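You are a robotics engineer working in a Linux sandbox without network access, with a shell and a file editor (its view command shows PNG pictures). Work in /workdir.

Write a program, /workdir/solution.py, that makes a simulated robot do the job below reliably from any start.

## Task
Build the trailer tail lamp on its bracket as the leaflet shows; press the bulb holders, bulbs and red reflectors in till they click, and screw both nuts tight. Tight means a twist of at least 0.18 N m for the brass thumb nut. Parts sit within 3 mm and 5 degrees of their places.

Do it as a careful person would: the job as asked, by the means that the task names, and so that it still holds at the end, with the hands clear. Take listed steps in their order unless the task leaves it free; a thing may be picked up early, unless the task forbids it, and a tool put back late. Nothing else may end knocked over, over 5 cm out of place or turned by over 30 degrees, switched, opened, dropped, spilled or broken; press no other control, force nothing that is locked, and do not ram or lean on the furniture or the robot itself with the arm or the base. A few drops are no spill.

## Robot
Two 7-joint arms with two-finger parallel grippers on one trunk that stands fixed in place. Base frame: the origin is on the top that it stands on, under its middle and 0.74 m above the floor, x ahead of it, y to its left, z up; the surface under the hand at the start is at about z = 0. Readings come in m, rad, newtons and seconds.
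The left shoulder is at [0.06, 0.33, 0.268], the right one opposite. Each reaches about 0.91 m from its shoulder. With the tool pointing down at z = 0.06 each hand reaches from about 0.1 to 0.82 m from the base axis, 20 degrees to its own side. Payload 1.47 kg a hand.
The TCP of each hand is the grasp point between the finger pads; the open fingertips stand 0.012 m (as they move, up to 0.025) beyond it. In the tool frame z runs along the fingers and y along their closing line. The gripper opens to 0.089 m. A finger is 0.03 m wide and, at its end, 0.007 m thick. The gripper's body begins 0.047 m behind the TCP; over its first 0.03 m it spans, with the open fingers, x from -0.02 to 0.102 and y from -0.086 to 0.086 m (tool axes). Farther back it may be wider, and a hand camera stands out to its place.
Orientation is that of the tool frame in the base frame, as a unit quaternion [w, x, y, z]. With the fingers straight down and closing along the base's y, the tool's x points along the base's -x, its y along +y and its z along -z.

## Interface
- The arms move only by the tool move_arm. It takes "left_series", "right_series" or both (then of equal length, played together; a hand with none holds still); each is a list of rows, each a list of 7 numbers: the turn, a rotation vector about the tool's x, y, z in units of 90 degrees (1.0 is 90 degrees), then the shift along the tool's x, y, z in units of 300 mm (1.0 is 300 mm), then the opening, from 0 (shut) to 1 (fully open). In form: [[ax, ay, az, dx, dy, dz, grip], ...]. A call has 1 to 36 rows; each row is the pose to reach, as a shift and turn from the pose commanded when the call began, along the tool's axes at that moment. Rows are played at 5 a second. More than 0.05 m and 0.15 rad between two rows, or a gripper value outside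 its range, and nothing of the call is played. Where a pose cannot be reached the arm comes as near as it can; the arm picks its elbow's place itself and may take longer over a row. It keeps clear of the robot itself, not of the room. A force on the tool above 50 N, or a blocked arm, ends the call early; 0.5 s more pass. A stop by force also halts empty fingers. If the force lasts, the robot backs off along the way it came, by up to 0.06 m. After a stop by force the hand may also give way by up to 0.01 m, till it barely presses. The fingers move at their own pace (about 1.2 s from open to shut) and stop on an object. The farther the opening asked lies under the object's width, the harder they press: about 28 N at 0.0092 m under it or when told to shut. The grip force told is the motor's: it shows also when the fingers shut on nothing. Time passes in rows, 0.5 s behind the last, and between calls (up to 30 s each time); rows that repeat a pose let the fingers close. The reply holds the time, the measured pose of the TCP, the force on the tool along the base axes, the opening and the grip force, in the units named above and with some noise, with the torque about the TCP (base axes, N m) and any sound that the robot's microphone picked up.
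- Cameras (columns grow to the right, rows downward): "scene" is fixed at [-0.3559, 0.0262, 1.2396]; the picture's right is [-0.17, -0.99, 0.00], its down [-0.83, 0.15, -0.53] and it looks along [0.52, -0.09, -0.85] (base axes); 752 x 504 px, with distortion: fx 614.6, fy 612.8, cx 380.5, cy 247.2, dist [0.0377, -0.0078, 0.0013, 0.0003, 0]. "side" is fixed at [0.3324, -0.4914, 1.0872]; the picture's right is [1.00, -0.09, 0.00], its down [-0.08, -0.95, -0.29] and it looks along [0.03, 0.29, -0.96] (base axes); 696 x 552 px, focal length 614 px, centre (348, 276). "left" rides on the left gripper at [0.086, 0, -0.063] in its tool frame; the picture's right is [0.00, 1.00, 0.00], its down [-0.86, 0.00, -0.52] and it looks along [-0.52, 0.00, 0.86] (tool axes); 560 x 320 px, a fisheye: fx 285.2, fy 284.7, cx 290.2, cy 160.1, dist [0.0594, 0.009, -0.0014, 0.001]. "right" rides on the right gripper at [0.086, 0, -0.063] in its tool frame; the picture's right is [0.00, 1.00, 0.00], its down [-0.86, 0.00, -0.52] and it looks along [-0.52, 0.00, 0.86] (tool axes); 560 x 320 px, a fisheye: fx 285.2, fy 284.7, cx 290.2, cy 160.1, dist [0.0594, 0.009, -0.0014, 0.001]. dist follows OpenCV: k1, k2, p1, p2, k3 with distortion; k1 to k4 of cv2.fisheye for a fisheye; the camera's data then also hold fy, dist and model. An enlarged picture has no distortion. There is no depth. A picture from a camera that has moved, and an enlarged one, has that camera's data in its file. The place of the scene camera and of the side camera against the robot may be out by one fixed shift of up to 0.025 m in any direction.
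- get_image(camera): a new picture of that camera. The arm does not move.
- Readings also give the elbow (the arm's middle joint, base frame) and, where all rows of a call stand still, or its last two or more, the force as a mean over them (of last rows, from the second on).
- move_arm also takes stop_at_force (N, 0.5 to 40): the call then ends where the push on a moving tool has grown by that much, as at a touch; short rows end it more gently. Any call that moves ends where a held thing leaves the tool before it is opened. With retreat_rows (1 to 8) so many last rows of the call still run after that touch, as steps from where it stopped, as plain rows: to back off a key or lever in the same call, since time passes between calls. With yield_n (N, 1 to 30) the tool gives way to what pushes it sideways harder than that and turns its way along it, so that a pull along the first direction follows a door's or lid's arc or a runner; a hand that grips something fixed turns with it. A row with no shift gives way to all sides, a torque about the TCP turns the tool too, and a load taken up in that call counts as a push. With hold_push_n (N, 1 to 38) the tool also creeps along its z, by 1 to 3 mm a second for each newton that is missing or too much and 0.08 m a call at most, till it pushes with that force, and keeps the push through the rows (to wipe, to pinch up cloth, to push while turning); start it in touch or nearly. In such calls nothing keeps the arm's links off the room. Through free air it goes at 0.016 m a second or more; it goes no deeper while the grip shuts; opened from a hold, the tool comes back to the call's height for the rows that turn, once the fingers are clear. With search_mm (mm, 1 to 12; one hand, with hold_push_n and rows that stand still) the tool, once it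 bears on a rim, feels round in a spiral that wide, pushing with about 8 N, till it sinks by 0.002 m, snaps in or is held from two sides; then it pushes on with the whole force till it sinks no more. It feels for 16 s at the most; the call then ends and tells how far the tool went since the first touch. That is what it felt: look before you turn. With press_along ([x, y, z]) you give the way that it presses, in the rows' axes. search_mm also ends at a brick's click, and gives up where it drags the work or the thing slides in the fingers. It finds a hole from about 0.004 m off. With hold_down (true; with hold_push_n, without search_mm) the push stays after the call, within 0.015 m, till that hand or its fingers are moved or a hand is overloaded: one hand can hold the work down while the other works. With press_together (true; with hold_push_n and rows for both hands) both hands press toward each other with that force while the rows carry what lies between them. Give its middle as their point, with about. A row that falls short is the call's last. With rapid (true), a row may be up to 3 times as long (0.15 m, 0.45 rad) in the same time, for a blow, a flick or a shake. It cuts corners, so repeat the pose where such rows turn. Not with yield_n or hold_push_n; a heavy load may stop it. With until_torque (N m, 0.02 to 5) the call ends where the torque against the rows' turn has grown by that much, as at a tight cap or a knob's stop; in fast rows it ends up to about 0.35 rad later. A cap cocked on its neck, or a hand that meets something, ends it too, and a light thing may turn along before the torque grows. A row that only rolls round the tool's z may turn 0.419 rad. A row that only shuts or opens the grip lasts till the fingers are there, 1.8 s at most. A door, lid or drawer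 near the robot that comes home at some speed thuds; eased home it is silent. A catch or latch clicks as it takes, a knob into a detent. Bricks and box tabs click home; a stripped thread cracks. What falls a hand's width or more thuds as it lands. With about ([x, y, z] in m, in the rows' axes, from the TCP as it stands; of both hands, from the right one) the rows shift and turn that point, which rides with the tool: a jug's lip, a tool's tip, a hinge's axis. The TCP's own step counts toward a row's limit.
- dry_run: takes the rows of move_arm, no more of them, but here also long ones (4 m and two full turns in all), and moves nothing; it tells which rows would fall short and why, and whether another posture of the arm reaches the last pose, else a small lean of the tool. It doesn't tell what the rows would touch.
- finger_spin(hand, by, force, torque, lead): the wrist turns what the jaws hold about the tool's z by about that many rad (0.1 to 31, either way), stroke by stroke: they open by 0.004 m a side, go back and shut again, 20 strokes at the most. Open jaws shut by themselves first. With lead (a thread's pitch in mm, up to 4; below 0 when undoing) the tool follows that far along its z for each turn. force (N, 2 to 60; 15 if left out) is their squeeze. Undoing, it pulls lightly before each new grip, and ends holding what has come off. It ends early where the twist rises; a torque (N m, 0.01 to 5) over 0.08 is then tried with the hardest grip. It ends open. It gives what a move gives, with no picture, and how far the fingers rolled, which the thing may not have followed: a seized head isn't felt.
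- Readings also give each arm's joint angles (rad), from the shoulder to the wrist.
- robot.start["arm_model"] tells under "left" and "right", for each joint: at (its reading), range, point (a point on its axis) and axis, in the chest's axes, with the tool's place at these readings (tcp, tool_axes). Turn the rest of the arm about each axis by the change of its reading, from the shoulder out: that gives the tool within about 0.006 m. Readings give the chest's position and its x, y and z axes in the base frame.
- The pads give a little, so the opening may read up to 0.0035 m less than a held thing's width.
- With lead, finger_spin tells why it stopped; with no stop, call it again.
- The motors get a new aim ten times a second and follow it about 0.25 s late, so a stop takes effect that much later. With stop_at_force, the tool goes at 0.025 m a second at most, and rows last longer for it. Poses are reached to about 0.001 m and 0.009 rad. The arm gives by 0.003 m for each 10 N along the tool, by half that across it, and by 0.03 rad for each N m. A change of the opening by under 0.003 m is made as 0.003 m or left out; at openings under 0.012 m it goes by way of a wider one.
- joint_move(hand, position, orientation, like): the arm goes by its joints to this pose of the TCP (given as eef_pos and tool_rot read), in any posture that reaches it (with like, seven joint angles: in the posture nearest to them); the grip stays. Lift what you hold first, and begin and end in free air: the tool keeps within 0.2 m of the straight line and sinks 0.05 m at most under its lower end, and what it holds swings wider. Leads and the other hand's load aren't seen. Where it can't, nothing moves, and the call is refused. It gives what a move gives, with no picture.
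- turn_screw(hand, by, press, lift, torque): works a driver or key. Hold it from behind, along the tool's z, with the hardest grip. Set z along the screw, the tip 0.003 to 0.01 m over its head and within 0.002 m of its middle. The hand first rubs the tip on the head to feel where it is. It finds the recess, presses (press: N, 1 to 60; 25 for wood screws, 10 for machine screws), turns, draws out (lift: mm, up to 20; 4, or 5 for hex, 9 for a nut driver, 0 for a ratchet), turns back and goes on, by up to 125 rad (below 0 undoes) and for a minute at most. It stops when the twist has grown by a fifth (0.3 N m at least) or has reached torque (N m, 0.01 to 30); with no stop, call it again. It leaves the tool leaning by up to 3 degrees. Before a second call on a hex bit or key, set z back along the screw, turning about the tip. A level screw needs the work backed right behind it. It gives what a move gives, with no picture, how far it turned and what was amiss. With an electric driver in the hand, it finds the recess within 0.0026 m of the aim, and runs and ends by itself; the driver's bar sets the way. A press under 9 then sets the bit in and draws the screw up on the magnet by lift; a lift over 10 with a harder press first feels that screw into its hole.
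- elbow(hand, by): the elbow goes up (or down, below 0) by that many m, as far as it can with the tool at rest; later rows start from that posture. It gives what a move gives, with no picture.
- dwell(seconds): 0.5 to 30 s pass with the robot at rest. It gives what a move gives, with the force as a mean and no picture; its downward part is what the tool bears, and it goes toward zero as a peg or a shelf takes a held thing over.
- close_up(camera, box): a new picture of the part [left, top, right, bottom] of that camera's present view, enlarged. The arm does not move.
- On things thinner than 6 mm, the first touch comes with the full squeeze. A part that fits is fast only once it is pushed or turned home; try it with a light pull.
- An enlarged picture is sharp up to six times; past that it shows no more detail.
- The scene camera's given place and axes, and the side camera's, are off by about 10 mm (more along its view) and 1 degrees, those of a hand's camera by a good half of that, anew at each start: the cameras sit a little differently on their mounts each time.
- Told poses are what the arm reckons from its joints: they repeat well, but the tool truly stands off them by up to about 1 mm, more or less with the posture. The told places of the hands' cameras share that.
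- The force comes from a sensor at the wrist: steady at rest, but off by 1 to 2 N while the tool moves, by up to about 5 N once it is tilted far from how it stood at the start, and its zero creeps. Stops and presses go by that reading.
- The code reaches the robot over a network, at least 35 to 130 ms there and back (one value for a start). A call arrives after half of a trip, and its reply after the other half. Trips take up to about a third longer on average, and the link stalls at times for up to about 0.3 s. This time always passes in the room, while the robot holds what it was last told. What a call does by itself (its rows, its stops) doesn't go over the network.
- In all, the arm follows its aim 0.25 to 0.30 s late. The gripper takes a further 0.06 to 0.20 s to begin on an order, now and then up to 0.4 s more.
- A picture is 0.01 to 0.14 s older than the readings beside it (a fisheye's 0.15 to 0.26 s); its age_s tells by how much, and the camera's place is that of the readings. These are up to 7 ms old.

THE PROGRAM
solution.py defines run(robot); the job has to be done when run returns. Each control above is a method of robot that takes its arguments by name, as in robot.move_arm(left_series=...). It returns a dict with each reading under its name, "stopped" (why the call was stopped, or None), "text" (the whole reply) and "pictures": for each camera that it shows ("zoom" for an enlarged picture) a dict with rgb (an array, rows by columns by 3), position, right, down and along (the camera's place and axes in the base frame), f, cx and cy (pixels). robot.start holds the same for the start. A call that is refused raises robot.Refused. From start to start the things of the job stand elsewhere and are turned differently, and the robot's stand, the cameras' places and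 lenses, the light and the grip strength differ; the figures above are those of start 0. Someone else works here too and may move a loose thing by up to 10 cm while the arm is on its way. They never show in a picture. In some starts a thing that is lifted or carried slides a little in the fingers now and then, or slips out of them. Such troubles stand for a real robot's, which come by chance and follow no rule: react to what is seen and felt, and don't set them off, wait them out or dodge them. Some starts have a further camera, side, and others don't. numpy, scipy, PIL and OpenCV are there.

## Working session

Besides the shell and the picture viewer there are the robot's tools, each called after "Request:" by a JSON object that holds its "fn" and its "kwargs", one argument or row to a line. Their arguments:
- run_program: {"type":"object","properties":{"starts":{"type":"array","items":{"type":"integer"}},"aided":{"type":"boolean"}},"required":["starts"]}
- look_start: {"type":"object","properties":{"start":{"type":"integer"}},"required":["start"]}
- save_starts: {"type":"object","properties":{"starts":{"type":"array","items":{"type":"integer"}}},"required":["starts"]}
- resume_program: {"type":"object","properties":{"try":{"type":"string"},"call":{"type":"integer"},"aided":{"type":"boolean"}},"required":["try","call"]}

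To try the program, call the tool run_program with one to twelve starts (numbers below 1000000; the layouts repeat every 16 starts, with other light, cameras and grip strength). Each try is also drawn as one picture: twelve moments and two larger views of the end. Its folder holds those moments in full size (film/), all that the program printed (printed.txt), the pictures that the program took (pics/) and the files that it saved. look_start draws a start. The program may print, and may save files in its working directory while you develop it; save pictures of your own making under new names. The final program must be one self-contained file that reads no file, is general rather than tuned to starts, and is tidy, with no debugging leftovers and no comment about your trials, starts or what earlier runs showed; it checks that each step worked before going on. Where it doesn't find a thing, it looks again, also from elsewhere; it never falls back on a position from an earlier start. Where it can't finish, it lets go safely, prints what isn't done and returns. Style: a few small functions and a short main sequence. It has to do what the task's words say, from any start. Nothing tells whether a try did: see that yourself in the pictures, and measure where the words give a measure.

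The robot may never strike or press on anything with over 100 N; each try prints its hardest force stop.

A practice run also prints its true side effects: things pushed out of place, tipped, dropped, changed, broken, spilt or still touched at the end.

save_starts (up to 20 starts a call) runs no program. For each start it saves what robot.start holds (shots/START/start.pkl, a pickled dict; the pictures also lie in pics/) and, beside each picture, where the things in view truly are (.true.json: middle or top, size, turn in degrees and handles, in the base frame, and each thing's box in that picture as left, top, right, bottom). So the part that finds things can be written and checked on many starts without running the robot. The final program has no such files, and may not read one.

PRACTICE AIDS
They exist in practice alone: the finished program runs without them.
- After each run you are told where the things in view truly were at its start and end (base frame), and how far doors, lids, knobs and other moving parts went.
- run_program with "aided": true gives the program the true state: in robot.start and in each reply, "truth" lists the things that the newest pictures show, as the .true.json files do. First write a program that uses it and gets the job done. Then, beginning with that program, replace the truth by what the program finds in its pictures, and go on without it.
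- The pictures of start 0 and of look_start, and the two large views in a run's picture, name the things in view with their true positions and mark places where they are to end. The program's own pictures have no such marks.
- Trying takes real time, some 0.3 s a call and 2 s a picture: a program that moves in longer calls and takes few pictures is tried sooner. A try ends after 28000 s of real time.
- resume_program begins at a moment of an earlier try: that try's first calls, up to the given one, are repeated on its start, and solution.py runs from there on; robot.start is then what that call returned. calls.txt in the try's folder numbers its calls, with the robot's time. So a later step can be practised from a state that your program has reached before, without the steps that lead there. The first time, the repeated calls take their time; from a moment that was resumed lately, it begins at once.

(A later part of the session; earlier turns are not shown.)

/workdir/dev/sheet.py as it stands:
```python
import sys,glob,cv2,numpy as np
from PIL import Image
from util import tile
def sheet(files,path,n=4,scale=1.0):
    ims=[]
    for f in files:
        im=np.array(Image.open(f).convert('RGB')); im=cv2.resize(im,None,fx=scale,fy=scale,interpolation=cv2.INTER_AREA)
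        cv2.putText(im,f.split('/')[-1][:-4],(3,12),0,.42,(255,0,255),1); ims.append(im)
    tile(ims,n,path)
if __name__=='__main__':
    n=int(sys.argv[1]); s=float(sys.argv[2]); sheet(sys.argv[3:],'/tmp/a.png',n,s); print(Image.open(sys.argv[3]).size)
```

Request:
{"fn": "run_program", "kwargs": {
  "starts": [34,35,36,37,38,39,41,43,44,45,46,47],
  "aided": true
}}

```text
start 34: the program ran to its end; ended at 92 s after 63 calls; force stops 0; side effects: none; picture: runs/016_start34/film.png
truly, at the start (base frame, m): blue lamp gasket middle [0.549, 0.324, 0.014], turned -46.0 degrees; black lamp cover middle [0.298, -0.05, 0.017], turned -47.0 degrees; chrome reflector cup middle [0.025, 0.104, 0.013], turned 105.0 degrees; orange lamp lens middle [0.083, -0.062, 0.019], turned -91.0 degrees; chrome reflector cup middle [0.422, 0.009, 0.013], turned 21.0 degrees; red lamp lens middle [0.094, -0.185, 0.019], turned 21.0 degrees; chrome reflector cup middle [0.196, 0.296, 0.013], turned 158.0 degrees; white lamp lens middle [0.247, -0.122, 0.019], turned 146.0 degrees; nylon washer middle [0.625, 0.487, 0.02], turned -154.0 degrees; nylon washer middle [0.58, 0.465, 0.02], turned -154.0 degrees; orange bulb holder middle [0.839, 0.206, 0.014], turned -43.0 degrees; orange lamp bulb middle [0.556, 0.567, 0.009], turned 36.0 degrees; red bulb holder middle [0.555, 0.153, 0.014], turned 112.0 degrees; red lamp bulb middle [0.527, 0.076, 0.009], turned -176.0 degrees; white bulb holder middle [0.693, 0.397, 0.014], turned -172.0 degrees; white lamp bulb middle [0.744, 0.427, 0.009], turned -123.0 degrees
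truly, at the end (base frame, m): blue lamp gasket middle [0.549, 0.324, 0.014], turned -46.0 degrees; black lamp cover middle [0.298, -0.05, 0.017], turned -47.0 degrees; chrome reflector cup middle [0.025, 0.104, 0.013], turned 105.0 degrees; orange lamp lens middle [0.083, -0.062, 0.019], turned -91.0 degrees; chrome reflector cup middle [0.422, 0.009, 0.013], turned 21.0 degrees; red lamp lens middle [0.094, -0.185, 0.019], turned 21.0 degrees; chrome reflector cup middle [0.196, 0.296, 0.013], turned 158.0 degrees; white lamp lens middle [0.247, -0.122, 0.019], turned 146.0 degrees; nylon washer middle [0.625, 0.487, 0.02], turned -154.0 degrees; nylon washer middle [0.58, 0.465, 0.02], turned -154.0 degrees; orange bulb holder middle [0.839, 0.206, 0.014], turned -43.0 degrees; orange lamp bulb middle [0.556, 0.567, 0.009], turned 36.0 degrees; red bulb holder middle [0.555, 0.153, 0.014], turned 112.0 degrees; red lamp bulb middle [0.527, 0.076, 0.009], turned -176.0 degrees; white bulb holder middle [0.693, 0.397, 0.014], turned -172.0 degrees; white lamp bulb middle [0.744, 0.427, 0.009], turned -123.0 degrees
clock 91.9 cpu 4.652682222

start 35: the program ran to its end; ended at 86 s after 62 calls; force stops 0; side effects: none; picture: runs/016_start35/film.png
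truly, at the start (base frame, m): blue lamp gasket middle [0.582, 0.318, 0.014], turned -45.0 degrees; black lamp cover middle [0.21, 0.079, 0.017], turned -46.0 degrees; chrome reflector cup middle [-0.001, 0.177, 0.013], turned 22.0 degrees; orange lamp lens middle [0.205, 0.277, 0.019], turned 161.0 degrees; chrome reflector cup middle [0.463, 0.039, 0.013], turned -133.0 degrees; red lamp lens middle [0.162, -0.023, 0.019], turned 134.0 degrees; chrome reflector cup middle [0.318, -0.289, 0.013], turned -135.0 degrees; white lamp lens middle [0.105, -0.191, 0.019], turned 100.0 degrees; nylon washer middle [0.573, 0.502, 0.02], turned -135.0 degrees; nylon washer middle [0.537, 0.467, 0.02], turned -135.0 degrees; orange bulb holder middle [0.845, 0.335, 0.014], turned 18.0 degrees; orange lamp bulb middle [0.361, 0.453, 0.01], turned -36.0 degrees; red bulb holder middle [0.314, 0.234, 0.014], turned -40.0 degrees; red lamp bulb middle [0.876, 0.15, 0.009], turned -65.0 degrees; white bulb holder middle [0.482, 0.491, 0.014], turned 152.0 degrees; white lamp bulb middle [0.71, 0.373, 0.009], turned -167.0 degrees
truly, at the end (base frame, m): blue lamp gasket middle [0.582, 0.318, 0.014], turned -45.0 degrees; black lamp cover middle [0.21, 0.079, 0.017], turned -46.0 degrees; chrome reflector cup middle [-0.001, 0.177, 0.013], turned 22.0 degrees; orange lamp lens middle [0.205, 0.277, 0.019], turned 161.0 degrees; chrome reflector cup middle [0.463, 0.039, 0.013], turned -133.0 degrees; red lamp lens middle [0.162, -0.023, 0.019], turned 134.0 degrees; chrome reflector cup middle [0.318, -0.289, 0.013], turned -135.0 degrees; white lamp lens middle [0.105, -0.191, 0.019], turned 100.0 degrees; nylon washer middle [0.573, 0.502, 0.02], turned -135.0 degrees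; nylon washer middle [0.537, 0.467, 0.02], turned -135.0 degrees; orange bulb holder middle [0.845, 0.335, 0.014], turned 18.0 degrees; orange lamp bulb middle [0.361, 0.453, 0.01], turned -36.0 degrees; red bulb holder middle [0.314, 0.234, 0.014], turned -40.0 degrees; red lamp bulb middle [0.876, 0.15, 0.009], turned -65.0 degrees; white bulb holder middle [0.482, 0.491, 0.014], turned 152.0 degrees; white lamp bulb middle [0.71, 0.373, 0.009], turned -167.0 degrees
clock 85.7 cpu 4.818175088

start 36: the program ran to its end; ended at 98 s after 67 calls; force stops 0; side effects: none; picture: runs/016_start36/film.png
truly, at the start (base frame, m): blue lamp gasket middle [0.361, 0.428, 0.014], turned 2.0 degrees; black lamp cover middle [0.473, -0.127, 0.017], turned -92.0 degrees; chrome reflector cup middle [0.102, -0.241, 0.013], turned 105.0 degrees; orange lamp lens middle [0.224, -0.049, 0.019], turned -153.0 degrees; chrome reflector cup middle [0.192, -0.16, 0.013], turned -156.0 degrees; red lamp lens middle [0.189, 0.052, 0.019], turned -163.0 degrees; chrome reflector cup middle [0.479, 0.213, 0.013], turned -67.0 degrees; white lamp lens middle [0.36, -0.186, 0.019], turned 15.0 degrees; nylon washer middle [0.25, 0.56, 0.02], turned -90.0 degrees; nylon washer middle [0.25, 0.51, 0.02], turned -90.0 degrees; orange bulb holder middle [0.238, 0.325, 0.014], turned 149.0 degrees; orange lamp bulb middle [0.382, 0.638, 0.01], turned 99.0 degrees; red bulb holder middle [0.502, 0.675, 0.014], turned 163.0 degrees; red lamp bulb middle [0.448, 0.562, 0.009], turned -4.0 degrees; white bulb holder middle [0.352, 0.59, 0.014], turned -16.0 degrees; white lamp bulb middle [0.142, 0.501, 0.009], turned 152.0 degrees
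truly, at the end (base frame, m): blue lamp gasket middle [0.361, 0.428, 0.014], turned 2.0 degrees; black lamp cover middle [0.473, -0.127, 0.017], turned -92.0 degrees; chrome reflector cup middle [0.102, -0.241, 0.013], turned 105.0 degrees; orange lamp lens middle [0.224, -0.049, 0.019], turned -153.0 degrees; chrome reflector cup middle [0.192, -0.16, 0.013], turned -156.0 degrees; red lamp lens middle [0.189, 0.052, 0.019], turned -163.0 degrees; chrome reflector cup middle [0.479, 0.213, 0.013], turned -67.0 degrees; white lamp lens middle [0.36, -0.186, 0.019], turned 15.0 degrees; nylon washer middle [0.25, 0.56, 0.02], turned -90.0 degrees; nylon washer middle [0.25, 0.51, 0.02], turned -90.0 degrees; orange bulb holder middle [0.238, 0.325, 0.014], turned 149.0 degrees; orange lamp bulb middle [0.382, 0.638, 0.01], turned 99.0 degrees; red bulb holder middle [0.502, 0.675, 0.014], turned 163.0 degrees; red lamp bulb middle [0.448, 0.562, 0.009], turned -4.0 degrees; white bulb holder middle [0.352, 0.59, 0.014], turned -16.0 degrees; white lamp bulb middle [0.142, 0.501, 0.009], turned 152.0 degrees
clock 98.0 cpu 5.073014028

start 37: the program ran to its end; ended at 95 s after 66 calls; force stops 0; side effects: none; picture: runs/016_start37/film.png
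truly, at the start (base frame, m): blue lamp gasket middle [0.397, 0.174, 0.014], turned 0.0 degrees; black lamp cover middle [0.338, -0.354, 0.017], turned 84.0 degrees; chrome reflector cup middle [0.54, -0.507, 0.013], turned 83.0 degrees; orange lamp lens middle [0.137, -0.41, 0.019], turned -32.0 degrees; chrome reflector cup middle [0.546, -0.382, 0.013], turned -123.0 degrees; red lamp lens middle [0.478, -0.014, 0.019], turned -165.0 degrees; chrome reflector cup middle [0.218, -0.271, 0.013], turned 155.0 degrees; white lamp lens middle [0.267, -0.548, 0.019], turned -112.0 degrees; nylon washer middle [0.251, 0.302, 0.02], turned -89.0 degrees; nylon washer middle [0.252, 0.252, 0.02], turned -89.0 degrees; orange bulb holder middle [0.201, 0.126, 0.014], turned -89.0 degrees; orange lamp bulb middle [0.377, 0.26, 0.009], turned 70.0 degrees; red bulb holder middle [0.175, -0.02, 0.014], turned 68.0 degrees; red lamp bulb middle [0.157, 0.334, 0.009], turned 37.0 degrees; white bulb holder middle [0.206, 0.056, 0.014], turned -166.0 degrees; white lamp bulb middle [0.24, -0.117, 0.009], turned -89.0 degrees
truly, at the end (base frame, m): blue lamp gasket middle [0.397, 0.174, 0.014], turned 0.0 degrees; black lamp cover middle [0.338, -0.354, 0.017], turned 84.0 degrees; chrome reflector cup middle [0.54, -0.507, 0.013], turned 83.0 degrees; orange lamp lens middle [0.137, -0.41, 0.019], turned -32.0 degrees; chrome reflector cup middle [0.546, -0.382, 0.013], turned -123.0 degrees; red lamp lens middle [0.478, -0.014, 0.019], turned -165.0 degrees; chrome reflector cup middle [0.218, -0.271, 0.013], turned 155.0 degrees; white lamp lens middle [0.267, -0.548, 0.019], turned -112.0 degrees; nylon washer middle [0.251, 0.302, 0.02], turned -89.0 degrees; nylon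 washer middle [0.252, 0.252, 0.02], turned -89.0 degrees; orange bulb holder middle [0.201, 0.126, 0.014], turned -89.0 degrees; orange lamp bulb middle [0.377, 0.26, 0.009], turned 70.0 degrees; red bulb holder middle [0.175, -0.02, 0.014], turned 68.0 degrees; red lamp bulb middle [0.157, 0.334, 0.009], turned 37.0 degrees; white bulb holder middle [0.206, 0.056, 0.014], turned -166.0 degrees; white lamp bulb middle [0.24, -0.117, 0.009], turned -89.0 degrees
clock 95.3 cpu 4.982179091

start 38: the program ran to its end; ended at 103 s after 67 calls; force stops 0; side effects: none; picture: runs/016_start38/film.png
truly, at the start (base frame, m): blue lamp gasket middle [0.238, -0.023, 0.014], turned 1.0 degrees; black lamp cover middle [0.117, -0.449, 0.017], turned 2.0 degrees; chrome reflector cup middle [0.299, -0.198, 0.013], turned -103.0 degrees; orange lamp lens middle [0.31, -0.399, 0.019], turned 67.0 degrees; chrome reflector cup middle [0.067, -0.667, 0.013], turned 67.0 degrees; red lamp lens middle [-0.013, -0.228, 0.019], turned -156.0 degrees; chrome reflector cup middle [0.302, -0.649, 0.013], turned 15.0 degrees; white lamp lens middle [0.082, -0.576, 0.019], turned -90.0 degrees; nylon washer middle [0.111, 0.105, 0.02], turned -94.0 degrees; nylon washer middle [0.108, 0.056, 0.02], turned -94.0 degrees; orange bulb holder middle [0.233, 0.082, 0.014], turned 115.0 degrees; orange lamp bulb middle [0.098, -0.109, 0.01], turned 113.0 degrees; red bulb holder middle [0.4, 0.142, 0.014], turned 7.0 degrees; red lamp bulb middle [-0.015, -0.131, 0.009], turned 157.0 degrees; white bulb holder middle [0.054, -0.111, 0.014], turned -13.0 degrees; white lamp bulb middle [0.16, -0.267, 0.013], turned 27.0 degrees
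truly, at the end (base frame, m): blue lamp gasket middle [0.238, -0.023, 0.014], turned 1.0 degrees; black lamp cover middle [0.117, -0.449, 0.017], turned 2.0 degrees; chrome reflector cup middle [0.299, -0.198, 0.013], turned -103.0 degrees; orange lamp lens middle [0.31, -0.399, 0.019], turned 67.0 degrees; chrome reflector cup middle [0.067, -0.667, 0.013], turned 67.0 degrees; red lamp lens middle [-0.013, -0.228, 0.019], turned -156.0 degrees; chrome reflector cup middle [0.302, -0.649, 0.013], turned 15.0 degrees; white lamp lens middle [0.082, -0.576, 0.019], turned -90.0 degrees; nylon washer middle [0.111, 0.105, 0.02], turned -94.0 degrees; nylon washer middle [0.108, 0.056, 0.02], turned -94.0 degrees; orange bulb holder middle [0.233, 0.082, 0.014], turned 115.0 degrees; orange lamp bulb middle [0.098, -0.109, 0.01], turned 113.0 degrees; red bulb holder middle [0.4, 0.142, 0.014], turned 7.0 degrees; red lamp bulb middle [-0.015, -0.131, 0.009], turned 157.0 degrees; white bulb holder middle [0.054, -0.111, 0.014], turned -13.0 degrees; white lamp bulb middle [0.16, -0.267, 0.013], turned 27.0 degrees
clock 102.9 cpu 6.971038151

start 39: the program ran to its end; ended at 97 s after 68 calls; force stops 0; side effects: none; picture: runs/016_start39/film.png
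truly, at the start (base frame, m): blue lamp gasket middle [0.572, 0.305, 0.014], turned -40.0 degrees; black lamp cover middle [0.231, -0.024, 0.017], turned -45.0 degrees; chrome reflector cup middle [0.329, 0.322, 0.013], turned -55.0 degrees; orange lamp lens middle [0.095, 0.161, 0.019], turned -123.0 degrees; chrome reflector cup middle [0.194, 0.25, 0.013], turned 20.0 degrees; red lamp lens middle [0.107, -0.018, 0.019], turned -103.0 degrees; chrome reflector cup middle [0.303, -0.211, 0.013], turned -131.0 degrees; white lamp lens middle [0.169, -0.077, 0.019], turned -113.0 degrees; nylon washer middle [0.588, 0.481, 0.02], turned -131.0 degrees; nylon washer middle [0.555, 0.443, 0.02], turned -131.0 degrees; orange bulb holder middle [0.753, 0.329, 0.014], turned 123.0 degrees; orange lamp bulb middle [0.222, 0.345, 0.009], turned -67.0 degrees; red bulb holder middle [0.693, 0.298, 0.014], turned 52.0 degrees; red lamp bulb middle [0.739, 0.553, 0.009], turned 35.0 degrees; white bulb holder middle [0.491, 0.596, 0.014], turned 55.0 degrees; white lamp bulb middle [0.57, 0.149, 0.009], turned 66.0 degrees
truly, at the end (base frame, m): blue lamp gasket middle [0.572, 0.305, 0.014], turned -40.0 degrees; black lamp cover middle [0.231, -0.024, 0.017], turned -45.0 degrees; chrome reflector cup middle [0.329, 0.322, 0.013], turned -55.0 degrees; orange lamp lens middle [0.095, 0.161, 0.019], turned -123.0 degrees; chrome reflector cup middle [0.194, 0.25, 0.013], turned 20.0 degrees; red lamp lens middle [0.107, -0.018, 0.019], turned -103.0 degrees; chrome reflector cup middle [0.303, -0.211, 0.013], turned -131.0 degrees; white lamp lens middle [0.169, -0.077, 0.019], turned -113.0 degrees; nylon washer middle [0.588, 0.481, 0.02], turned -131.0 degrees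; nylon washer middle [0.555, 0.443, 0.02], turned -131.0 degrees; orange bulb holder middle [0.753, 0.329, 0.014], turned 123.0 degrees; orange lamp bulb middle [0.222, 0.345, 0.009], turned -67.0 degrees; red bulb holder middle [0.693, 0.298, 0.014], turned 52.0 degrees; red lamp bulb middle [0.739, 0.553, 0.009], turned 35.0 degrees; white bulb holder middle [0.491, 0.596, 0.014], turned 55.0 degrees; white lamp bulb middle [0.57, 0.149, 0.009], turned 66.0 degrees
clock 97.3 cpu 7.779338726

start 41: the program ran to its end; ended at 106 s after 70 calls; force stops 0; side effects: none; picture: runs/016_start41/film.png
truly, at the start (base frame, m): blue lamp gasket middle [0.32, 0.175, 0.014], turned 0.0 degrees; black lamp cover middle [0.137, -0.058, 0.017], turned 107.0 degrees; chrome reflector cup middle [0.314, -0.286, 0.013], turned -91.0 degrees; orange lamp lens middle [0.152, -0.416, 0.019], turned 113.0 degrees; chrome reflector cup middle [0.173, -0.289, 0.013], turned -92.0 degrees; red lamp lens middle [0.415, -0.167, 0.019], turned -171.0 degrees; chrome reflector cup middle [0.417, -0.291, 0.013], turned 180.0 degrees; white lamp lens middle [0.448, -0.427, 0.019], turned 82.0 degrees; nylon washer middle [0.24, 0.345, 0.02], turned -74.0 degrees; nylon washer middle [0.253, 0.297, 0.02], turned -74.0 degrees; orange bulb holder middle [0.443, 0.233, 0.014], turned 175.0 degrees; orange lamp bulb middle [0.172, 0.409, 0.01], turned -136.0 degrees; red bulb holder middle [0.508, 0.353, 0.014], turned 37.0 degrees; red lamp bulb middle [0.323, 0.441, 0.009], turned 11.0 degrees; white bulb holder middle [0.405, 0.1, 0.014], turned -8.0 degrees; white lamp bulb middle [0.428, 0.021, 0.009], turned 95.0 degrees
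truly, at the end (base frame, m): blue lamp gasket middle [0.32, 0.175, 0.014], turned 0.0 degrees; black lamp cover middle [0.137, -0.058, 0.017], turned 107.0 degrees; chrome reflector cup middle [0.314, -0.286, 0.013], turned -91.0 degrees; orange lamp lens middle [0.152, -0.416, 0.019], turned 113.0 degrees; chrome reflector cup middle [0.173, -0.289, 0.013], turned -92.0 degrees; red lamp lens middle [0.415, -0.167, 0.019], turned -171.0 degrees; chrome reflector cup middle [0.417, -0.291, 0.013], turned 180.0 degrees; white lamp lens middle [0.448, -0.427, 0.019], turned 82.0 degrees; nylon washer middle [0.24, 0.345, 0.02], turned -74.0 degrees; nylon washer middle [0.253, 0.297, 0.02], turned -74.0 degrees; orange bulb holder middle [0.443, 0.233, 0.014], turned 175.0 degrees; orange lamp bulb middle [0.172, 0.409, 0.01], turned -136.0 degrees; red bulb holder middle [0.508, 0.353, 0.014], turned 37.0 degrees; red lamp bulb middle [0.323, 0.441, 0.009], turned 11.0 degrees; white bulb holder middle [0.405, 0.1, 0.014], turned -8.0 degrees; white lamp bulb middle [0.428, 0.021, 0.009], turned 95.0 degrees
clock 105.6 cpu 6.747107891

start 43: the program ran to its end; ended at 105 s after 69 calls; force stops 0; side effects: none; picture: runs/016_start43/film.png
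truly, at the start (base frame, m): blue lamp gasket middle [0.315, 0.184, 0.014], turned -1.0 degrees; black lamp cover middle [0.436, -0.229, 0.017], turned -97.0 degrees; chrome reflector cup middle [0.104, -0.094, 0.013], turned 136.0 degrees; orange lamp lens middle [0.133, -0.252, 0.019], turned 85.0 degrees; chrome reflector cup middle [0.322, -0.385, 0.013], turned -166.0 degrees; red lamp lens middle [0.217, -0.328, 0.019], turned -152.0 degrees; chrome reflector cup middle [0.367, -0.492, 0.013], turned -156.0 degrees; white lamp lens middle [0.134, -0.49, 0.019], turned -115.0 degrees; nylon washer middle [0.176, 0.329, 0.02], turned -101.0 degrees; nylon washer middle [0.166, 0.28, 0.02], turned -101.0 degrees; orange bulb holder middle [0.532, 0.232, 0.014], turned -110.0 degrees; orange lamp bulb middle [0.456, 0.082, 0.009], turned -169.0 degrees; red bulb holder middle [0.28, 0.308, 0.014], turned -165.0 degrees; red lamp bulb middle [0.313, 0.13, 0.01], turned 161.0 degrees; white bulb holder middle [0.438, -0.003, 0.014], turned 180.0 degrees; white lamp bulb middle [0.325, 0.373, 0.009], turned 161.0 degrees
truly, at the end (base frame, m): blue lamp gasket middle [0.315, 0.184, 0.014], turned -1.0 degrees; black lamp cover middle [0.436, -0.229, 0.017], turned -97.0 degrees; chrome reflector cup middle [0.104, -0.094, 0.013], turned 136.0 degrees; orange lamp lens middle [0.133, -0.252, 0.019], turned 85.0 degrees; chrome reflector cup middle [0.322, -0.385, 0.013], turned -166.0 degrees; red lamp lens middle [0.217, -0.328, 0.019], turned -152.0 degrees; chrome reflector cup middle [0.367, -0.492, 0.013], turned -156.0 degrees; white lamp lens middle [0.134, -0.49, 0.019], turned -115.0 degrees; nylon washer middle [0.176, 0.329, 0.02], turned -101.0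 degrees; nylon washer middle [0.166, 0.28, 0.02], turned -101.0 degrees; orange bulb holder middle [0.532, 0.232, 0.014], turned -110.0 degrees; orange lamp bulb middle [0.456, 0.082, 0.009], turned -169.0 degrees; red bulb holder middle [0.28, 0.308, 0.014], turned -165.0 degrees; red lamp bulb middle [0.313, 0.13, 0.01], turned 161.0 degrees; white bulb holder middle [0.438, -0.003, 0.014], turned 180.0 degrees; white lamp bulb middle [0.325, 0.373, 0.009], turned 161.0 degrees
clock 105.0 cpu 5.169249379

start 44: the program ran to its end; ended at 89 s after 62 calls; force stops 0; side effects: none; picture: runs/016_start44/film.png
truly, at the start (base frame, m): blue lamp gasket middle [0.562, 0.322, 0.014], turned -45.0 degrees; black lamp cover middle [0.27, -0.015, 0.017], turned -45.0 degrees; chrome reflector cup middle [-0.066, 0.115, 0.013], turned 120.0 degrees; orange lamp lens middle [-0.014, -0.143, 0.019], turned -97.0 degrees; chrome reflector cup middle [0.16, -0.016, 0.013], turned 40.0 degrees; red lamp lens middle [0.372, -0.202, 0.019], turned -40.0 degrees; chrome reflector cup middle [0.191, 0.262, 0.013], turned 5.0 degrees; white lamp lens middle [0.263, -0.124, 0.019], turned 7.0 degrees; nylon washer middle [0.604, 0.488, 0.02], turned -136.0 degrees; nylon washer middle [0.567, 0.454, 0.02], turned -136.0 degrees; orange bulb holder middle [0.675, 0.387, 0.014], turned 6.0 degrees; orange lamp bulb middle [0.234, 0.312, 0.009], turned -142.0 degrees; red bulb holder middle [0.545, 0.525, 0.014], turned 172.0 degrees; red lamp bulb middle [0.403, 0.362, 0.009], turned 57.0 degrees; white bulb holder middle [0.391, 0.575, 0.014], turned -74.0 degrees; white lamp bulb middle [0.491, 0.297, 0.013], turned -65.0 degrees
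truly, at the end (base frame, m): blue lamp gasket middle [0.562, 0.322, 0.014], turned -45.0 degrees; black lamp cover middle [0.27, -0.015, 0.017], turned -45.0 degrees; chrome reflector cup middle [-0.066, 0.115, 0.013], turned 120.0 degrees; orange lamp lens middle [-0.014, -0.143, 0.019], turned -97.0 degrees; chrome reflector cup middle [0.16, -0.016, 0.013], turned 40.0 degrees; red lamp lens middle [0.372, -0.202, 0.019], turned -40.0 degrees; chrome reflector cup middle [0.191, 0.262, 0.013], turned 5.0 degrees; white lamp lens middle [0.263, -0.124, 0.019], turned 7.0 degrees; nylon washer middle [0.604, 0.488, 0.02], turned -136.0 degrees; nylon washer middle [0.567, 0.454, 0.02], turned -136.0 degrees; orange bulb holder middle [0.675, 0.387, 0.014], turned 6.0 degrees; orange lamp bulb middle [0.234, 0.312, 0.009], turned -142.0 degrees; red bulb holder middle [0.545, 0.525, 0.014], turned 172.0 degrees; red lamp bulb middle [0.403, 0.362, 0.009], turned 57.0 degrees; white bulb holder middle [0.391, 0.575, 0.014], turned -74.0 degrees; white lamp bulb middle [0.491, 0.297, 0.013], turned -65.0 degrees
clock 88.8 cpu 4.776858635

start 45: the program ran to its end; ended at 103 s after 69 calls; force stops 0; side effects: none; picture: runs/016_start45/film.png
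truly, at the start (base frame, m): blue lamp gasket middle [0.287, 0.433, 0.014], turned 1.0 degrees; black lamp cover middle [0.477, 0.127, 0.017], turned 85.0 degrees; chrome reflector cup middle [0.63, -0.143, 0.013], turned 127.0 degrees; orange lamp lens middle [0.491, -0.267, 0.019], turned -143.0 degrees; chrome reflector cup middle [0.466, -0.13, 0.013], turned 150.0 degrees; red lamp lens middle [0.184, 0.123, 0.019], turned 163.0 degrees; chrome reflector cup middle [0.226, -0.33, 0.013], turned 84.0 degrees; white lamp lens middle [0.106, -0.063, 0.019], turned 67.0 degrees; nylon washer middle [0.331, 0.594, 0.02], turned -104.0 degrees; nylon washer middle [0.32, 0.546, 0.02], turned -104.0 degrees; orange bulb holder middle [0.451, 0.657, 0.014], turned -55.0 degrees; orange lamp bulb middle [0.509, 0.599, 0.009], turned 69.0 degrees; red bulb holder middle [0.209, 0.209, 0.014], turned 153.0 degrees; red lamp bulb middle [0.304, 0.288, 0.013], turned 51.0 degrees; white bulb holder middle [0.606, 0.52, 0.014], turned -142.0 degrees; white lamp bulb middle [0.252, 0.34, 0.009], turned -118.0 degrees
truly, at the end (base frame, m): blue lamp gasket middle [0.287, 0.433, 0.014], turned 1.0 degrees; black lamp cover middle [0.477, 0.127, 0.017], turned 85.0 degrees; chrome reflector cup middle [0.63, -0.143, 0.013], turned 127.0 degrees; orange lamp lens middle [0.491, -0.267, 0.019], turned -143.0 degrees; chrome reflector cup middle [0.466, -0.13, 0.013], turned 150.0 degrees; red lamp lens middle [0.184, 0.123, 0.019], turned 163.0 degrees; chrome reflector cup middle [0.226, -0.33, 0.013], turned 84.0 degrees; white lamp lens middle [0.106, -0.063, 0.019], turned 67.0 degrees; nylon washer middle [0.331, 0.594, 0.02], turned -104.0 degrees; nylon washer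 middle [0.32, 0.546, 0.02], turned -104.0 degrees; orange bulb holder middle [0.451, 0.657, 0.014], turned -55.0 degrees; orange lamp bulb middle [0.509, 0.599, 0.009], turned 69.0 degrees; red bulb holder middle [0.209, 0.209, 0.014], turned 153.0 degrees; red lamp bulb middle [0.304, 0.288, 0.013], turned 51.0 degrees; white bulb holder middle [0.606, 0.52, 0.014], turned -142.0 degrees; white lamp bulb middle [0.252, 0.34, 0.009], turned -118.0 degrees
clock 102.4 cpu 5.214862602

start 46: the program ran to its end; ended at 100 s after 69 calls; force stops 0; side effects: none; picture: runs/016_start46/film.png
truly, at the start (base frame, m): blue lamp gasket middle [0.36, 0.159, 0.014], turned -1.0 degrees; black lamp cover middle [0.477, -0.161, 0.017], turned 90.0 degrees; chrome reflector cup middle [0.213, -0.291, 0.013], turned -85.0 degrees; orange lamp lens middle [0.177, -0.191, 0.019], turned 24.0 degrees; chrome reflector cup middle [0.35, -0.27, 0.013], turned -75.0 degrees; red lamp lens middle [0.585, -0.325, 0.019], turned 169.0 degrees; chrome reflector cup middle [0.232, -0.441, 0.013], turned 133.0 degrees; white lamp lens middle [0.468, -0.478, 0.019], turned -59.0 degrees; nylon washer middle [0.316, 0.327, 0.02], turned -107.0 degrees; nylon washer middle [0.301, 0.279, 0.02], turned -107.0 degrees; orange bulb holder middle [0.143, 0.273, 0.014], turned -116.0 degrees; orange lamp bulb middle [0.376, 0.444, 0.009], turned 22.0 degrees; red bulb holder middle [0.58, 0.231, 0.014], turned 165.0 degrees; red lamp bulb middle [0.208, 0.033, 0.009], turned -92.0 degrees; white bulb holder middle [0.54, 0.347, 0.014], turned 2.0 degrees; white lamp bulb middle [0.124, 0.218, 0.009], turned -138.0 degrees
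truly, at the end (base frame, m): blue lamp gasket middle [0.36, 0.159, 0.014], turned -1.0 degrees; black lamp cover middle [0.477, -0.161, 0.017], turned 90.0 degrees; chrome reflector cup middle [0.213, -0.291, 0.013], turned -85.0 degrees; orange lamp lens middle [0.177, -0.191, 0.019], turned 24.0 degrees; chrome reflector cup middle [0.35, -0.27, 0.013], turned -75.0 degrees; red lamp lens middle [0.585, -0.325, 0.019], turned 169.0 degrees; chrome reflector cup middle [0.232, -0.441, 0.013], turned 133.0 degrees; white lamp lens middle [0.468, -0.478, 0.019], turned -59.0 degrees; nylon washer middle [0.316, 0.327, 0.02], turned -107.0 degrees; nylon washer middle [0.301, 0.279, 0.02], turned -107.0 degrees; orange bulb holder middle [0.143, 0.273, 0.014], turned -116.0 degrees; orange lamp bulb middle [0.376, 0.444, 0.009], turned 22.0 degrees; red bulb holder middle [0.58, 0.231, 0.014], turned 165.0 degrees; red lamp bulb middle [0.208, 0.033, 0.009], turned -92.0 degrees; white bulb holder middle [0.54, 0.347, 0.014], turned 2.0 degrees; white lamp bulb middle [0.124, 0.218, 0.009], turned -138.0 degrees
clock 100.1 cpu 5.226761524

start 47: the program ran to its end; ended at 85 s after 62 calls; force stops 0; side effects: none; picture: runs/016_start47/film.png
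truly, at the start (base frame, m): blue lamp gasket middle [0.562, 0.322, 0.014], turned -45.0 degrees; black lamp cover middle [0.165, 0.07, 0.017], turned 142.0 degrees; chrome reflector cup middle [0.338, -0.044, 0.013], turned -12.0 degrees; orange lamp lens middle [-0.029, -0.111, 0.019], turned -157.0 degrees; chrome reflector cup middle [0.133, -0.084, 0.013], turned -49.0 degrees; red lamp lens middle [0.073, -0.165, 0.019], turned -12.0 degrees; chrome reflector cup middle [0.295, -0.14, 0.013], turned 147.0 degrees; white lamp lens middle [-0.012, 0.161, 0.019], turned 120.0 degrees; nylon washer middle [0.596, 0.463, 0.02], turned -123.0 degrees; nylon washer middle [0.569, 0.421, 0.02], turned -123.0 degrees; orange bulb holder middle [0.75, 0.371, 0.014], turned 151.0 degrees; orange lamp bulb middle [0.305, 0.426, 0.009], turned 70.0 degrees; red bulb holder middle [0.352, 0.328, 0.014], turned 78.0 degrees; red lamp bulb middle [0.364, 0.309, 0.009], turned 145.0 degrees; white bulb holder middle [0.394, 0.529, 0.014], turned -41.0 degrees; white lamp bulb middle [0.387, 0.444, 0.009], turned 30.0 degrees
truly, at the end (base frame, m): blue lamp gasket middle [0.562, 0.322, 0.014], turned -45.0 degrees; black lamp cover middle [0.165, 0.07, 0.017], turned 142.0 degrees; chrome reflector cup middle [0.338, -0.044, 0.013], turned -12.0 degrees; orange lamp lens middle [-0.029, -0.111, 0.019], turned -157.0 degrees; chrome reflector cup middle [0.133, -0.084, 0.013], turned -49.0 degrees; red lamp lens middle [0.073, -0.165, 0.019], turned -12.0 degrees; chrome reflector cup middle [0.295, -0.14, 0.013], turned 147.0 degrees; white lamp lens middle [-0.012, 0.161, 0.019], turned 120.0 degrees; nylon washer middle [0.596, 0.463, 0.02], turned -123.0 degrees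; nylon washer middle [0.569, 0.421, 0.02], turned -123.0 degrees; orange bulb holder middle [0.75, 0.371, 0.014], turned 151.0 degrees; orange lamp bulb middle [0.305, 0.426, 0.009], turned 70.0 degrees; red bulb holder middle [0.352, 0.328, 0.014], turned 78.0 degrees; red lamp bulb middle [0.364, 0.309, 0.009], turned 145.0 degrees; white bulb holder middle [0.394, 0.529, 0.014], turned -41.0 degrees; white lamp bulb middle [0.387, 0.444, 0.009], turned 30.0 degrees
clock 85.0 cpu 4.802229275
```

```bash
cd /workdir/dev; python3 sheet.py 6 0.58 ../runs/016_*/v*out.png
```

```text
(560, 560)
```

View /tmp/a.png

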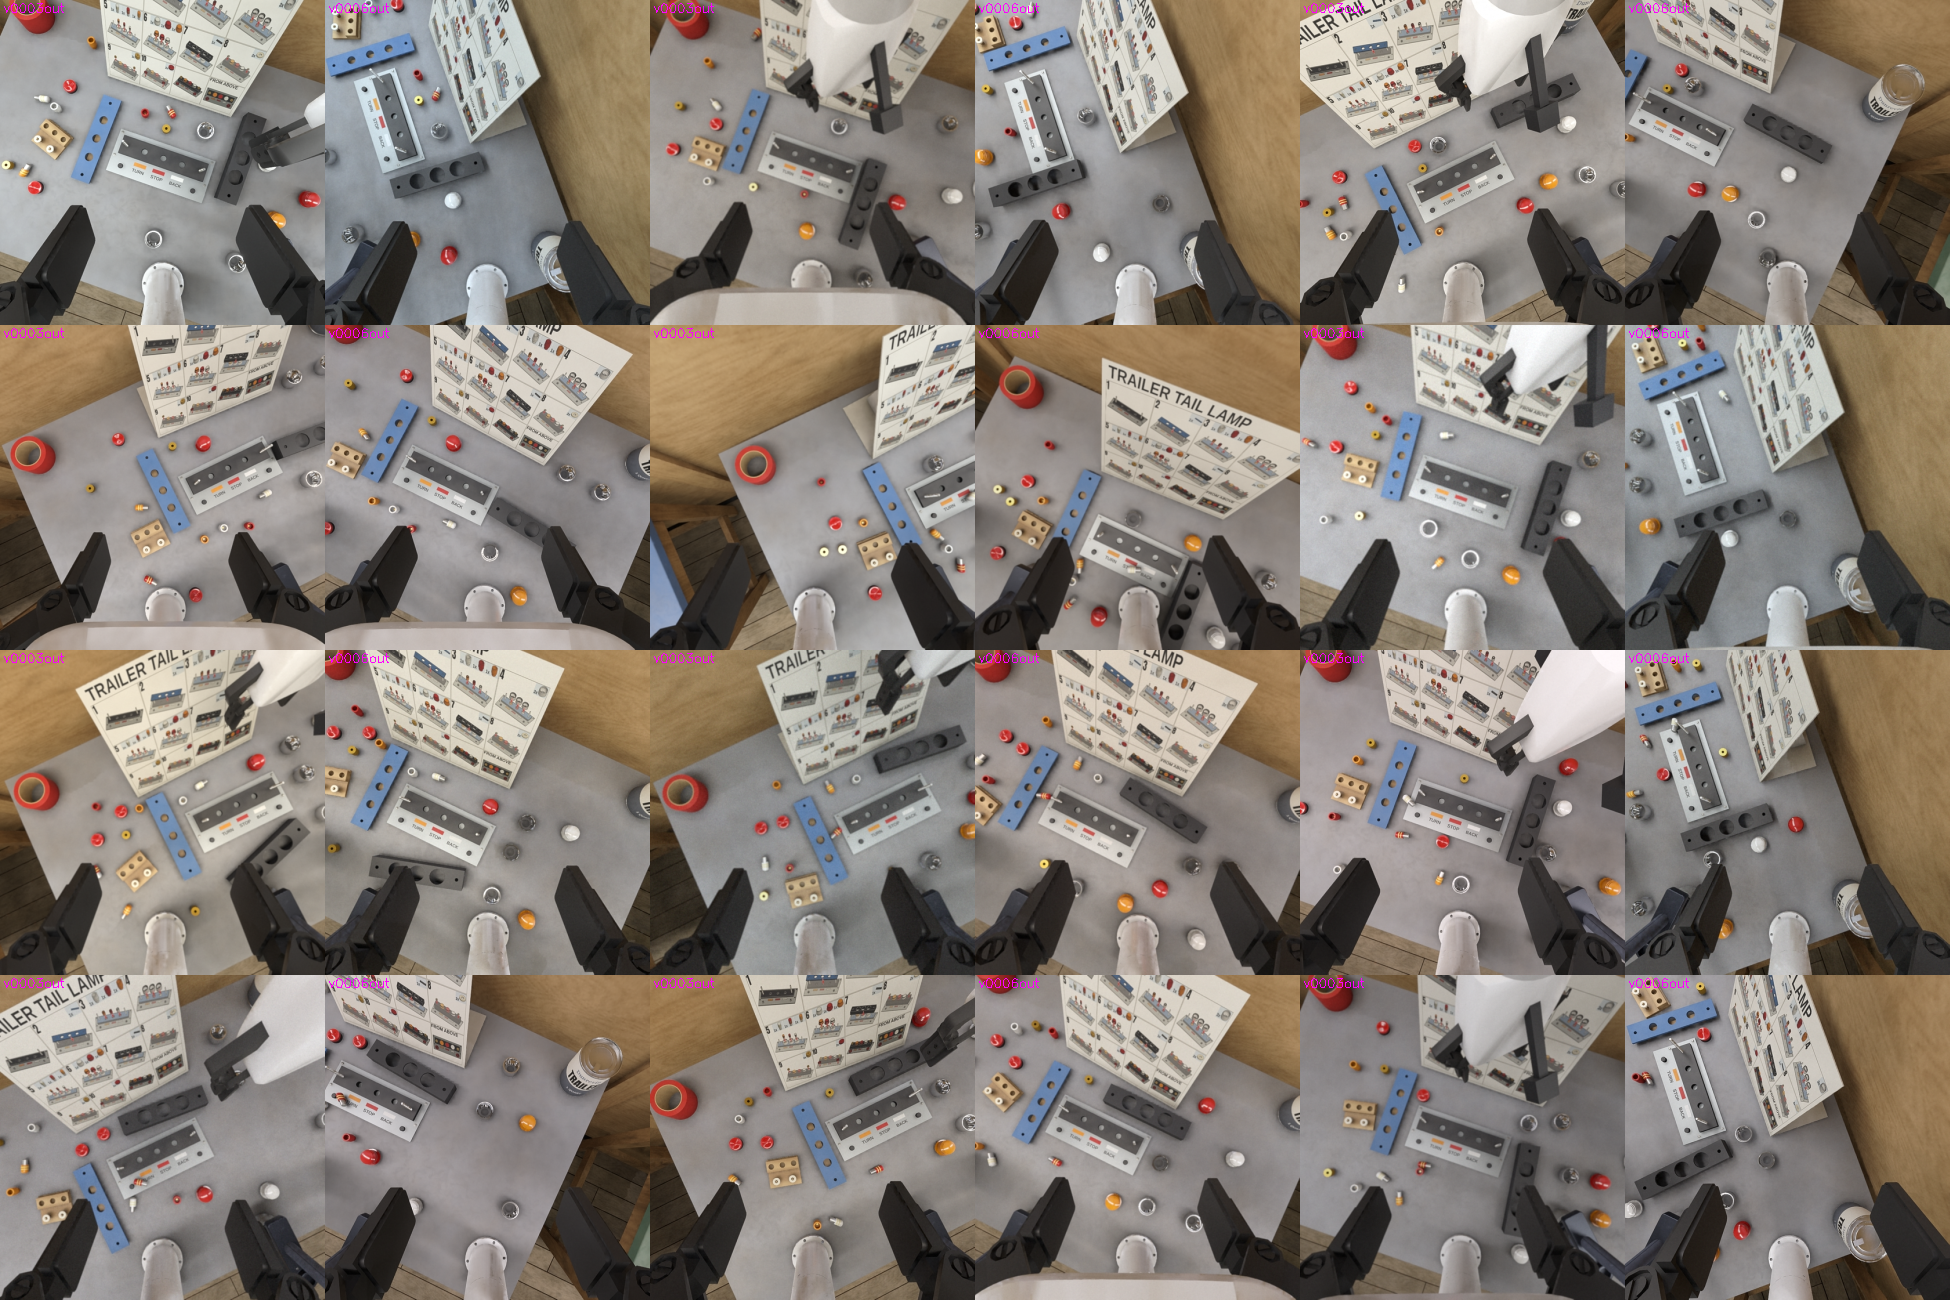

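```bash
cd /workdir/runs; for d in 005* 006* 007* 009* 010* 011* 012* 013*; do echo $d: $(cd $d; ls *.png | grep -v film | sed 's/.png//' | tr '\n' ' '); done
```

```text
005_start24: br0 br0_0 br0_1 br0_2 br1 br2 br3 br4 br4_0 br4_1 br4_2 bulb0 bulb1 cover0 cover1 cup0 cup1 gasket0 gasket1 holder1 lens0 lens1 rack1 s0 s1
006_start24: gasket_done gasket_held gasket_hover gasket_rest lb0 lb1 lb2 nut refl washer
007_start8: gasket_done gasket_hover gasket_rest holder_air1 holder_air2 holder_done1 holder_done2 holder_held1 holder_held2 holder_in1 holder_in2
009_start8: bulb0 bulb1 bulb2 cup0_done cup0_held cup0_look cup1_done cup1_held cup1_look cup2_done cup2_held cup2_look holder_done holder_held holder_look holder_set
010_start8: bulb0_held bulb0_look bulb0_stood holder_done holder_set
011_start8: bulb0_done bulb0_stood bulb0_up_held bulb0_up_look bulb1_done bulb1_held bulb1_look bulb1_stood bulb1_up_held bulb1_up_look bulb2_done bulb2_held bulb2_look bulb2_stood bulb2_up_held bulb2_up_look
012_start8: cover_done cover_held cover_hover cover_look lens0_done lens0_held lens0_look lens1_done lens1_held lens1_look lens2_done lens2_held lens2_look
013_start8: nut0_0 nut0_1 nut0_2 nut0_3 nut0_done nut0_held nut0_look nut0_on nut1_0 nut1_1 nut1_2 nut1_3 nut1_done nut1_held nut1_look nut1_on refl0_done refl0_held refl0_look refl1_done refl1_held refl1_look washer0_done washer0_held washer0_look washer1_done washer1_held washer1_look
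```

```bash
cd /workdir/dev; R=../runs; python3 sheet.py 5 0.7 $R/009*/holder_look.png $R/009*/holder_held.png $R/009*/cup0_look.png $R/009*/cup1_held.png $R/009*/cup2_done.png $R/012*/lens0_look.png $R/012*/lens1_held.png $R/012*/lens2_done.png $R/011*/bulb1_look.png $R/011*/bulb1_held.png $R/011*/bulb1_up_held.png $R/011*/bulb2_done.png $R/013*/nut0_look.png $R/013*/nut0_held.png $R/013*/refl0_look.png $R/013*/refl1_held.png $R/013*/washer0_look.png $R/013*/washer0_held.png $R/012*/cover_hover.png $R/007*/gasket_hover.png
```

```text
(560, 560)
```

View /tmp/a.png

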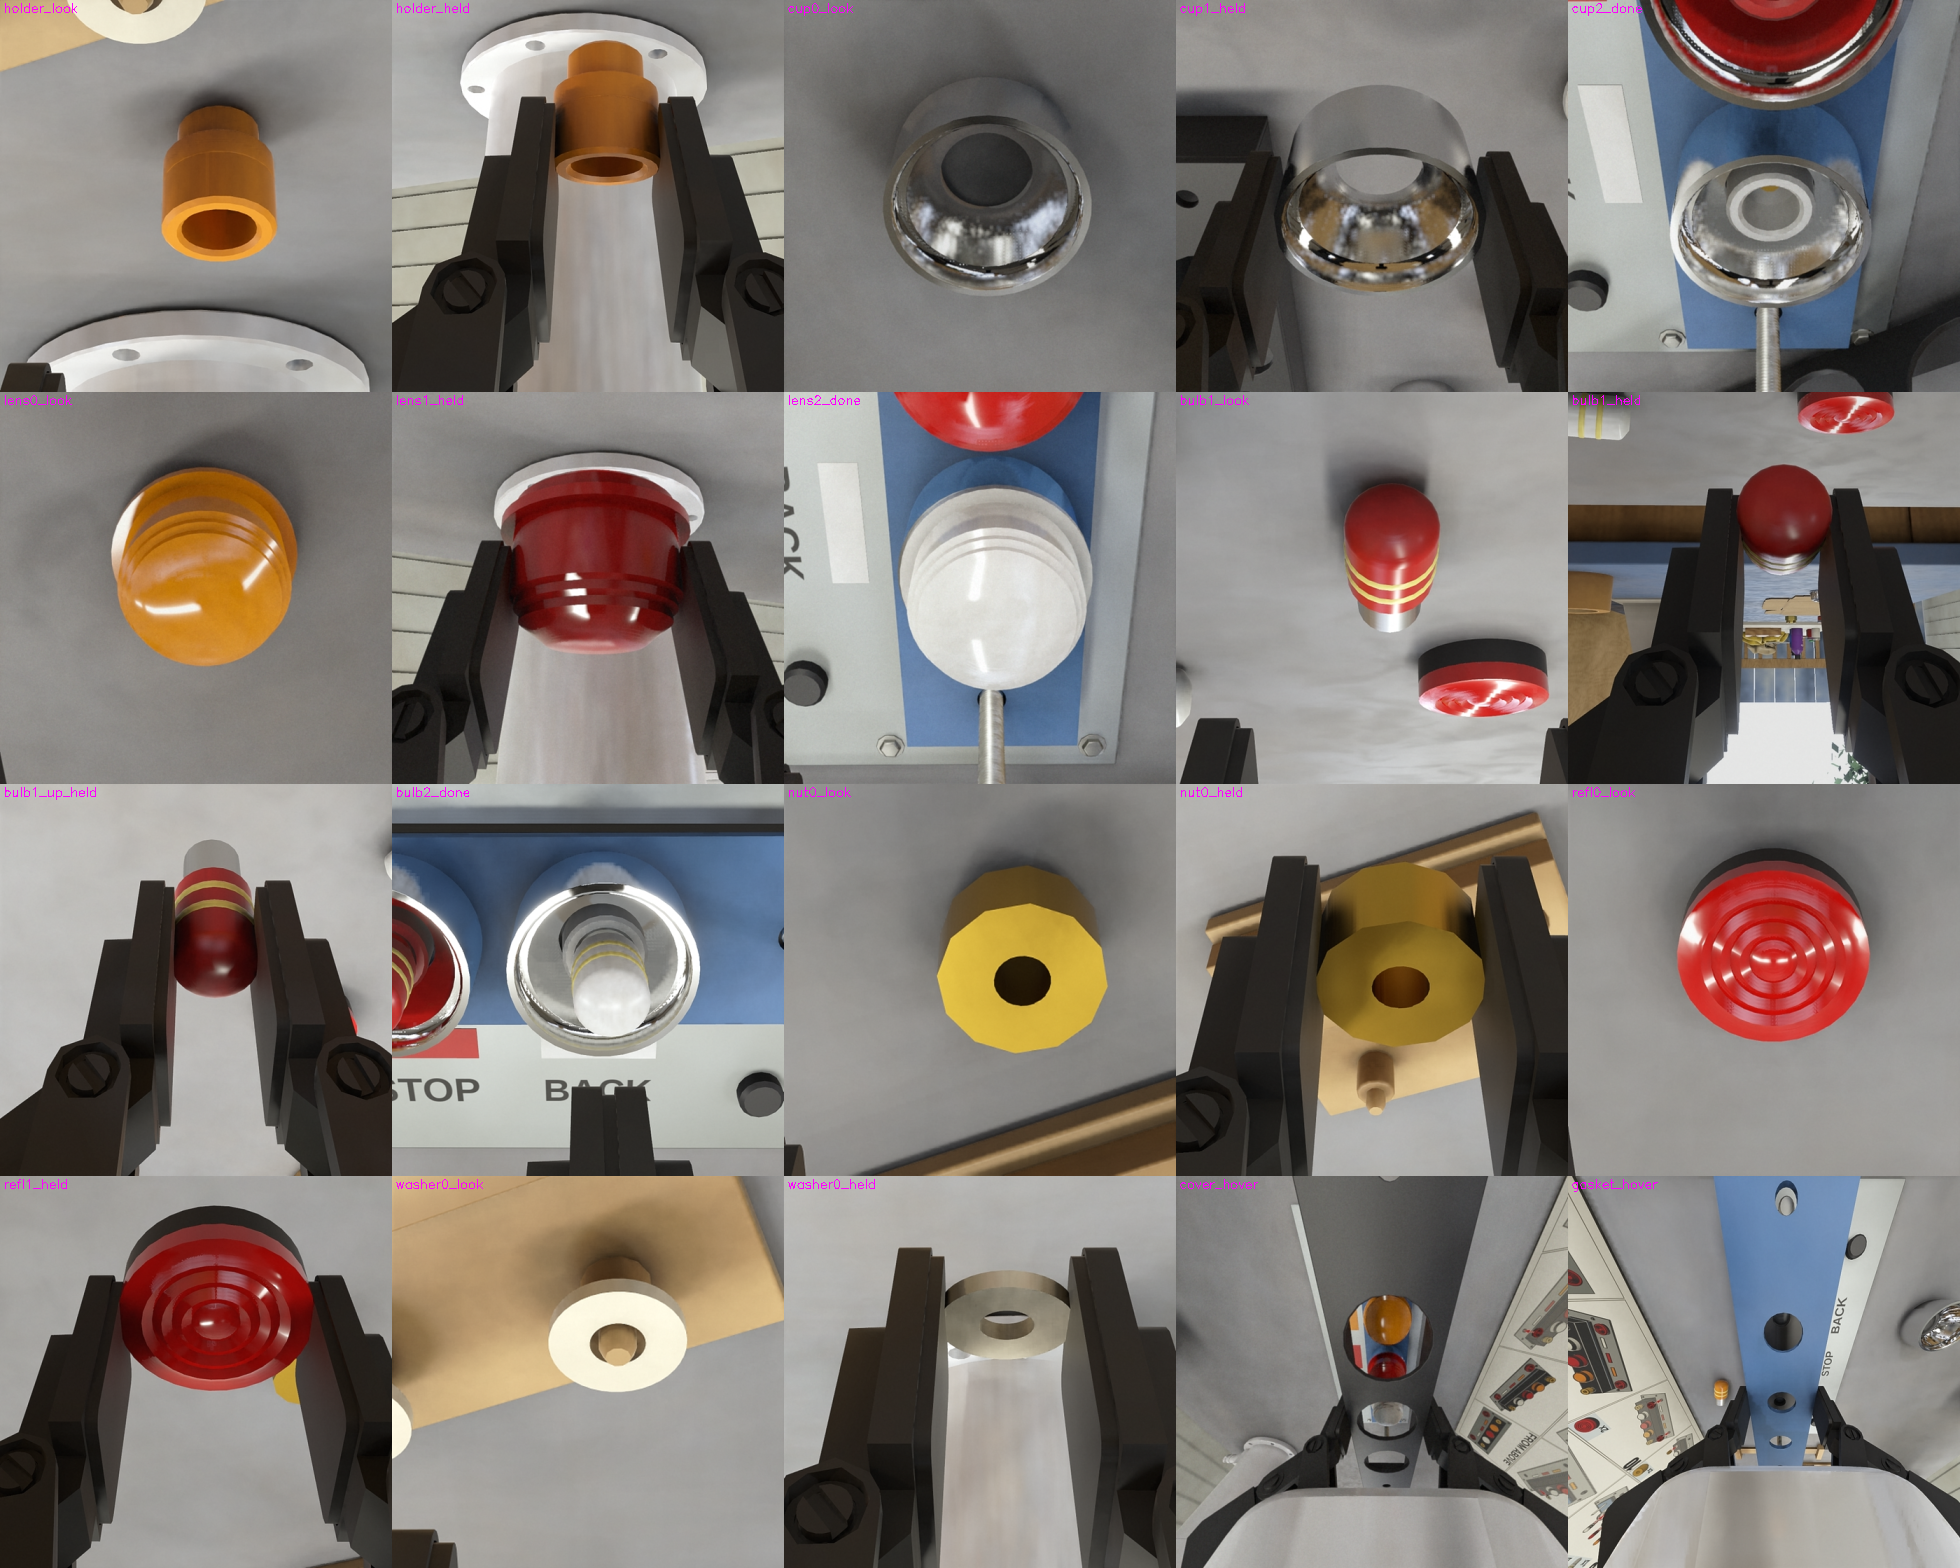

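```bash
cd /workdir/dev; R=../runs; python3 sheet.py 4 0.8 $R/005*/rack1.png $R/006*/gasket_rest.png $R/007*/gasket_rest.png $R/005*/gasket1.png $R/005*/br0_0.png $R/005*/br4_1.png $R/005*/cover1.png $R/005*/bulb1.png; cat ../runs/005_start24/rack1.json
```

```text
(560, 560)
{"position": [0.4116, 0.2857, 0.1574], "right": [-0.0007, -1.0, 0.0007], "down": [-0.7088, 0.0009, 0.7054], "along": [-0.7054, -0.0, -0.7088], "f": 780.4, "cx": 280.5, "cy": 278.6, "age_s": 0.18, "state": {"stopped": null, "clock": 52.5, "left_eef_pos": [0.3127, 0.285, 0.116], "left_tool_rot": [0.001, 0.993, -0.002, -0.119], "left_contact_force": [0.3, 0.0, -0.2], "left_wrist_torque": [0.0, 0.05, 0.01], "left_gripper_width": 0.0888, "left_gripper_force": 0.1, "left_joint angles": [0.419, -0.384, -0.274, 2.723, -0.07, 1.026, 0.215], "left_elbow": [0.008, 0.3691, 0.5591], "right_eef_pos": [0.1998, -0.55, 0.3501], "right_tool_rot": [-0.001, 0.866, -0.499, -0.002], "right_contact_force": [-0.5, -0.1, 0.2], "right_wrist_torque": [0.0, -0.09, -0.01], "right_gripper_width": 0.0888, "right_gripper_force": 0.1, "right_joint angles": [0.52, 0.691, -2.218, 1.979, -2.611, -1.62, 2.388], "right_elbow": [0.222, -0.2861, 0.5142], "chest position": [0.0001, 0.0001, 0.268], "chest axes": [[1.0, 0.0, 0.0], [0.0, 1.0, 0.0], [0.0, 0.0, 1.0]]}}
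```

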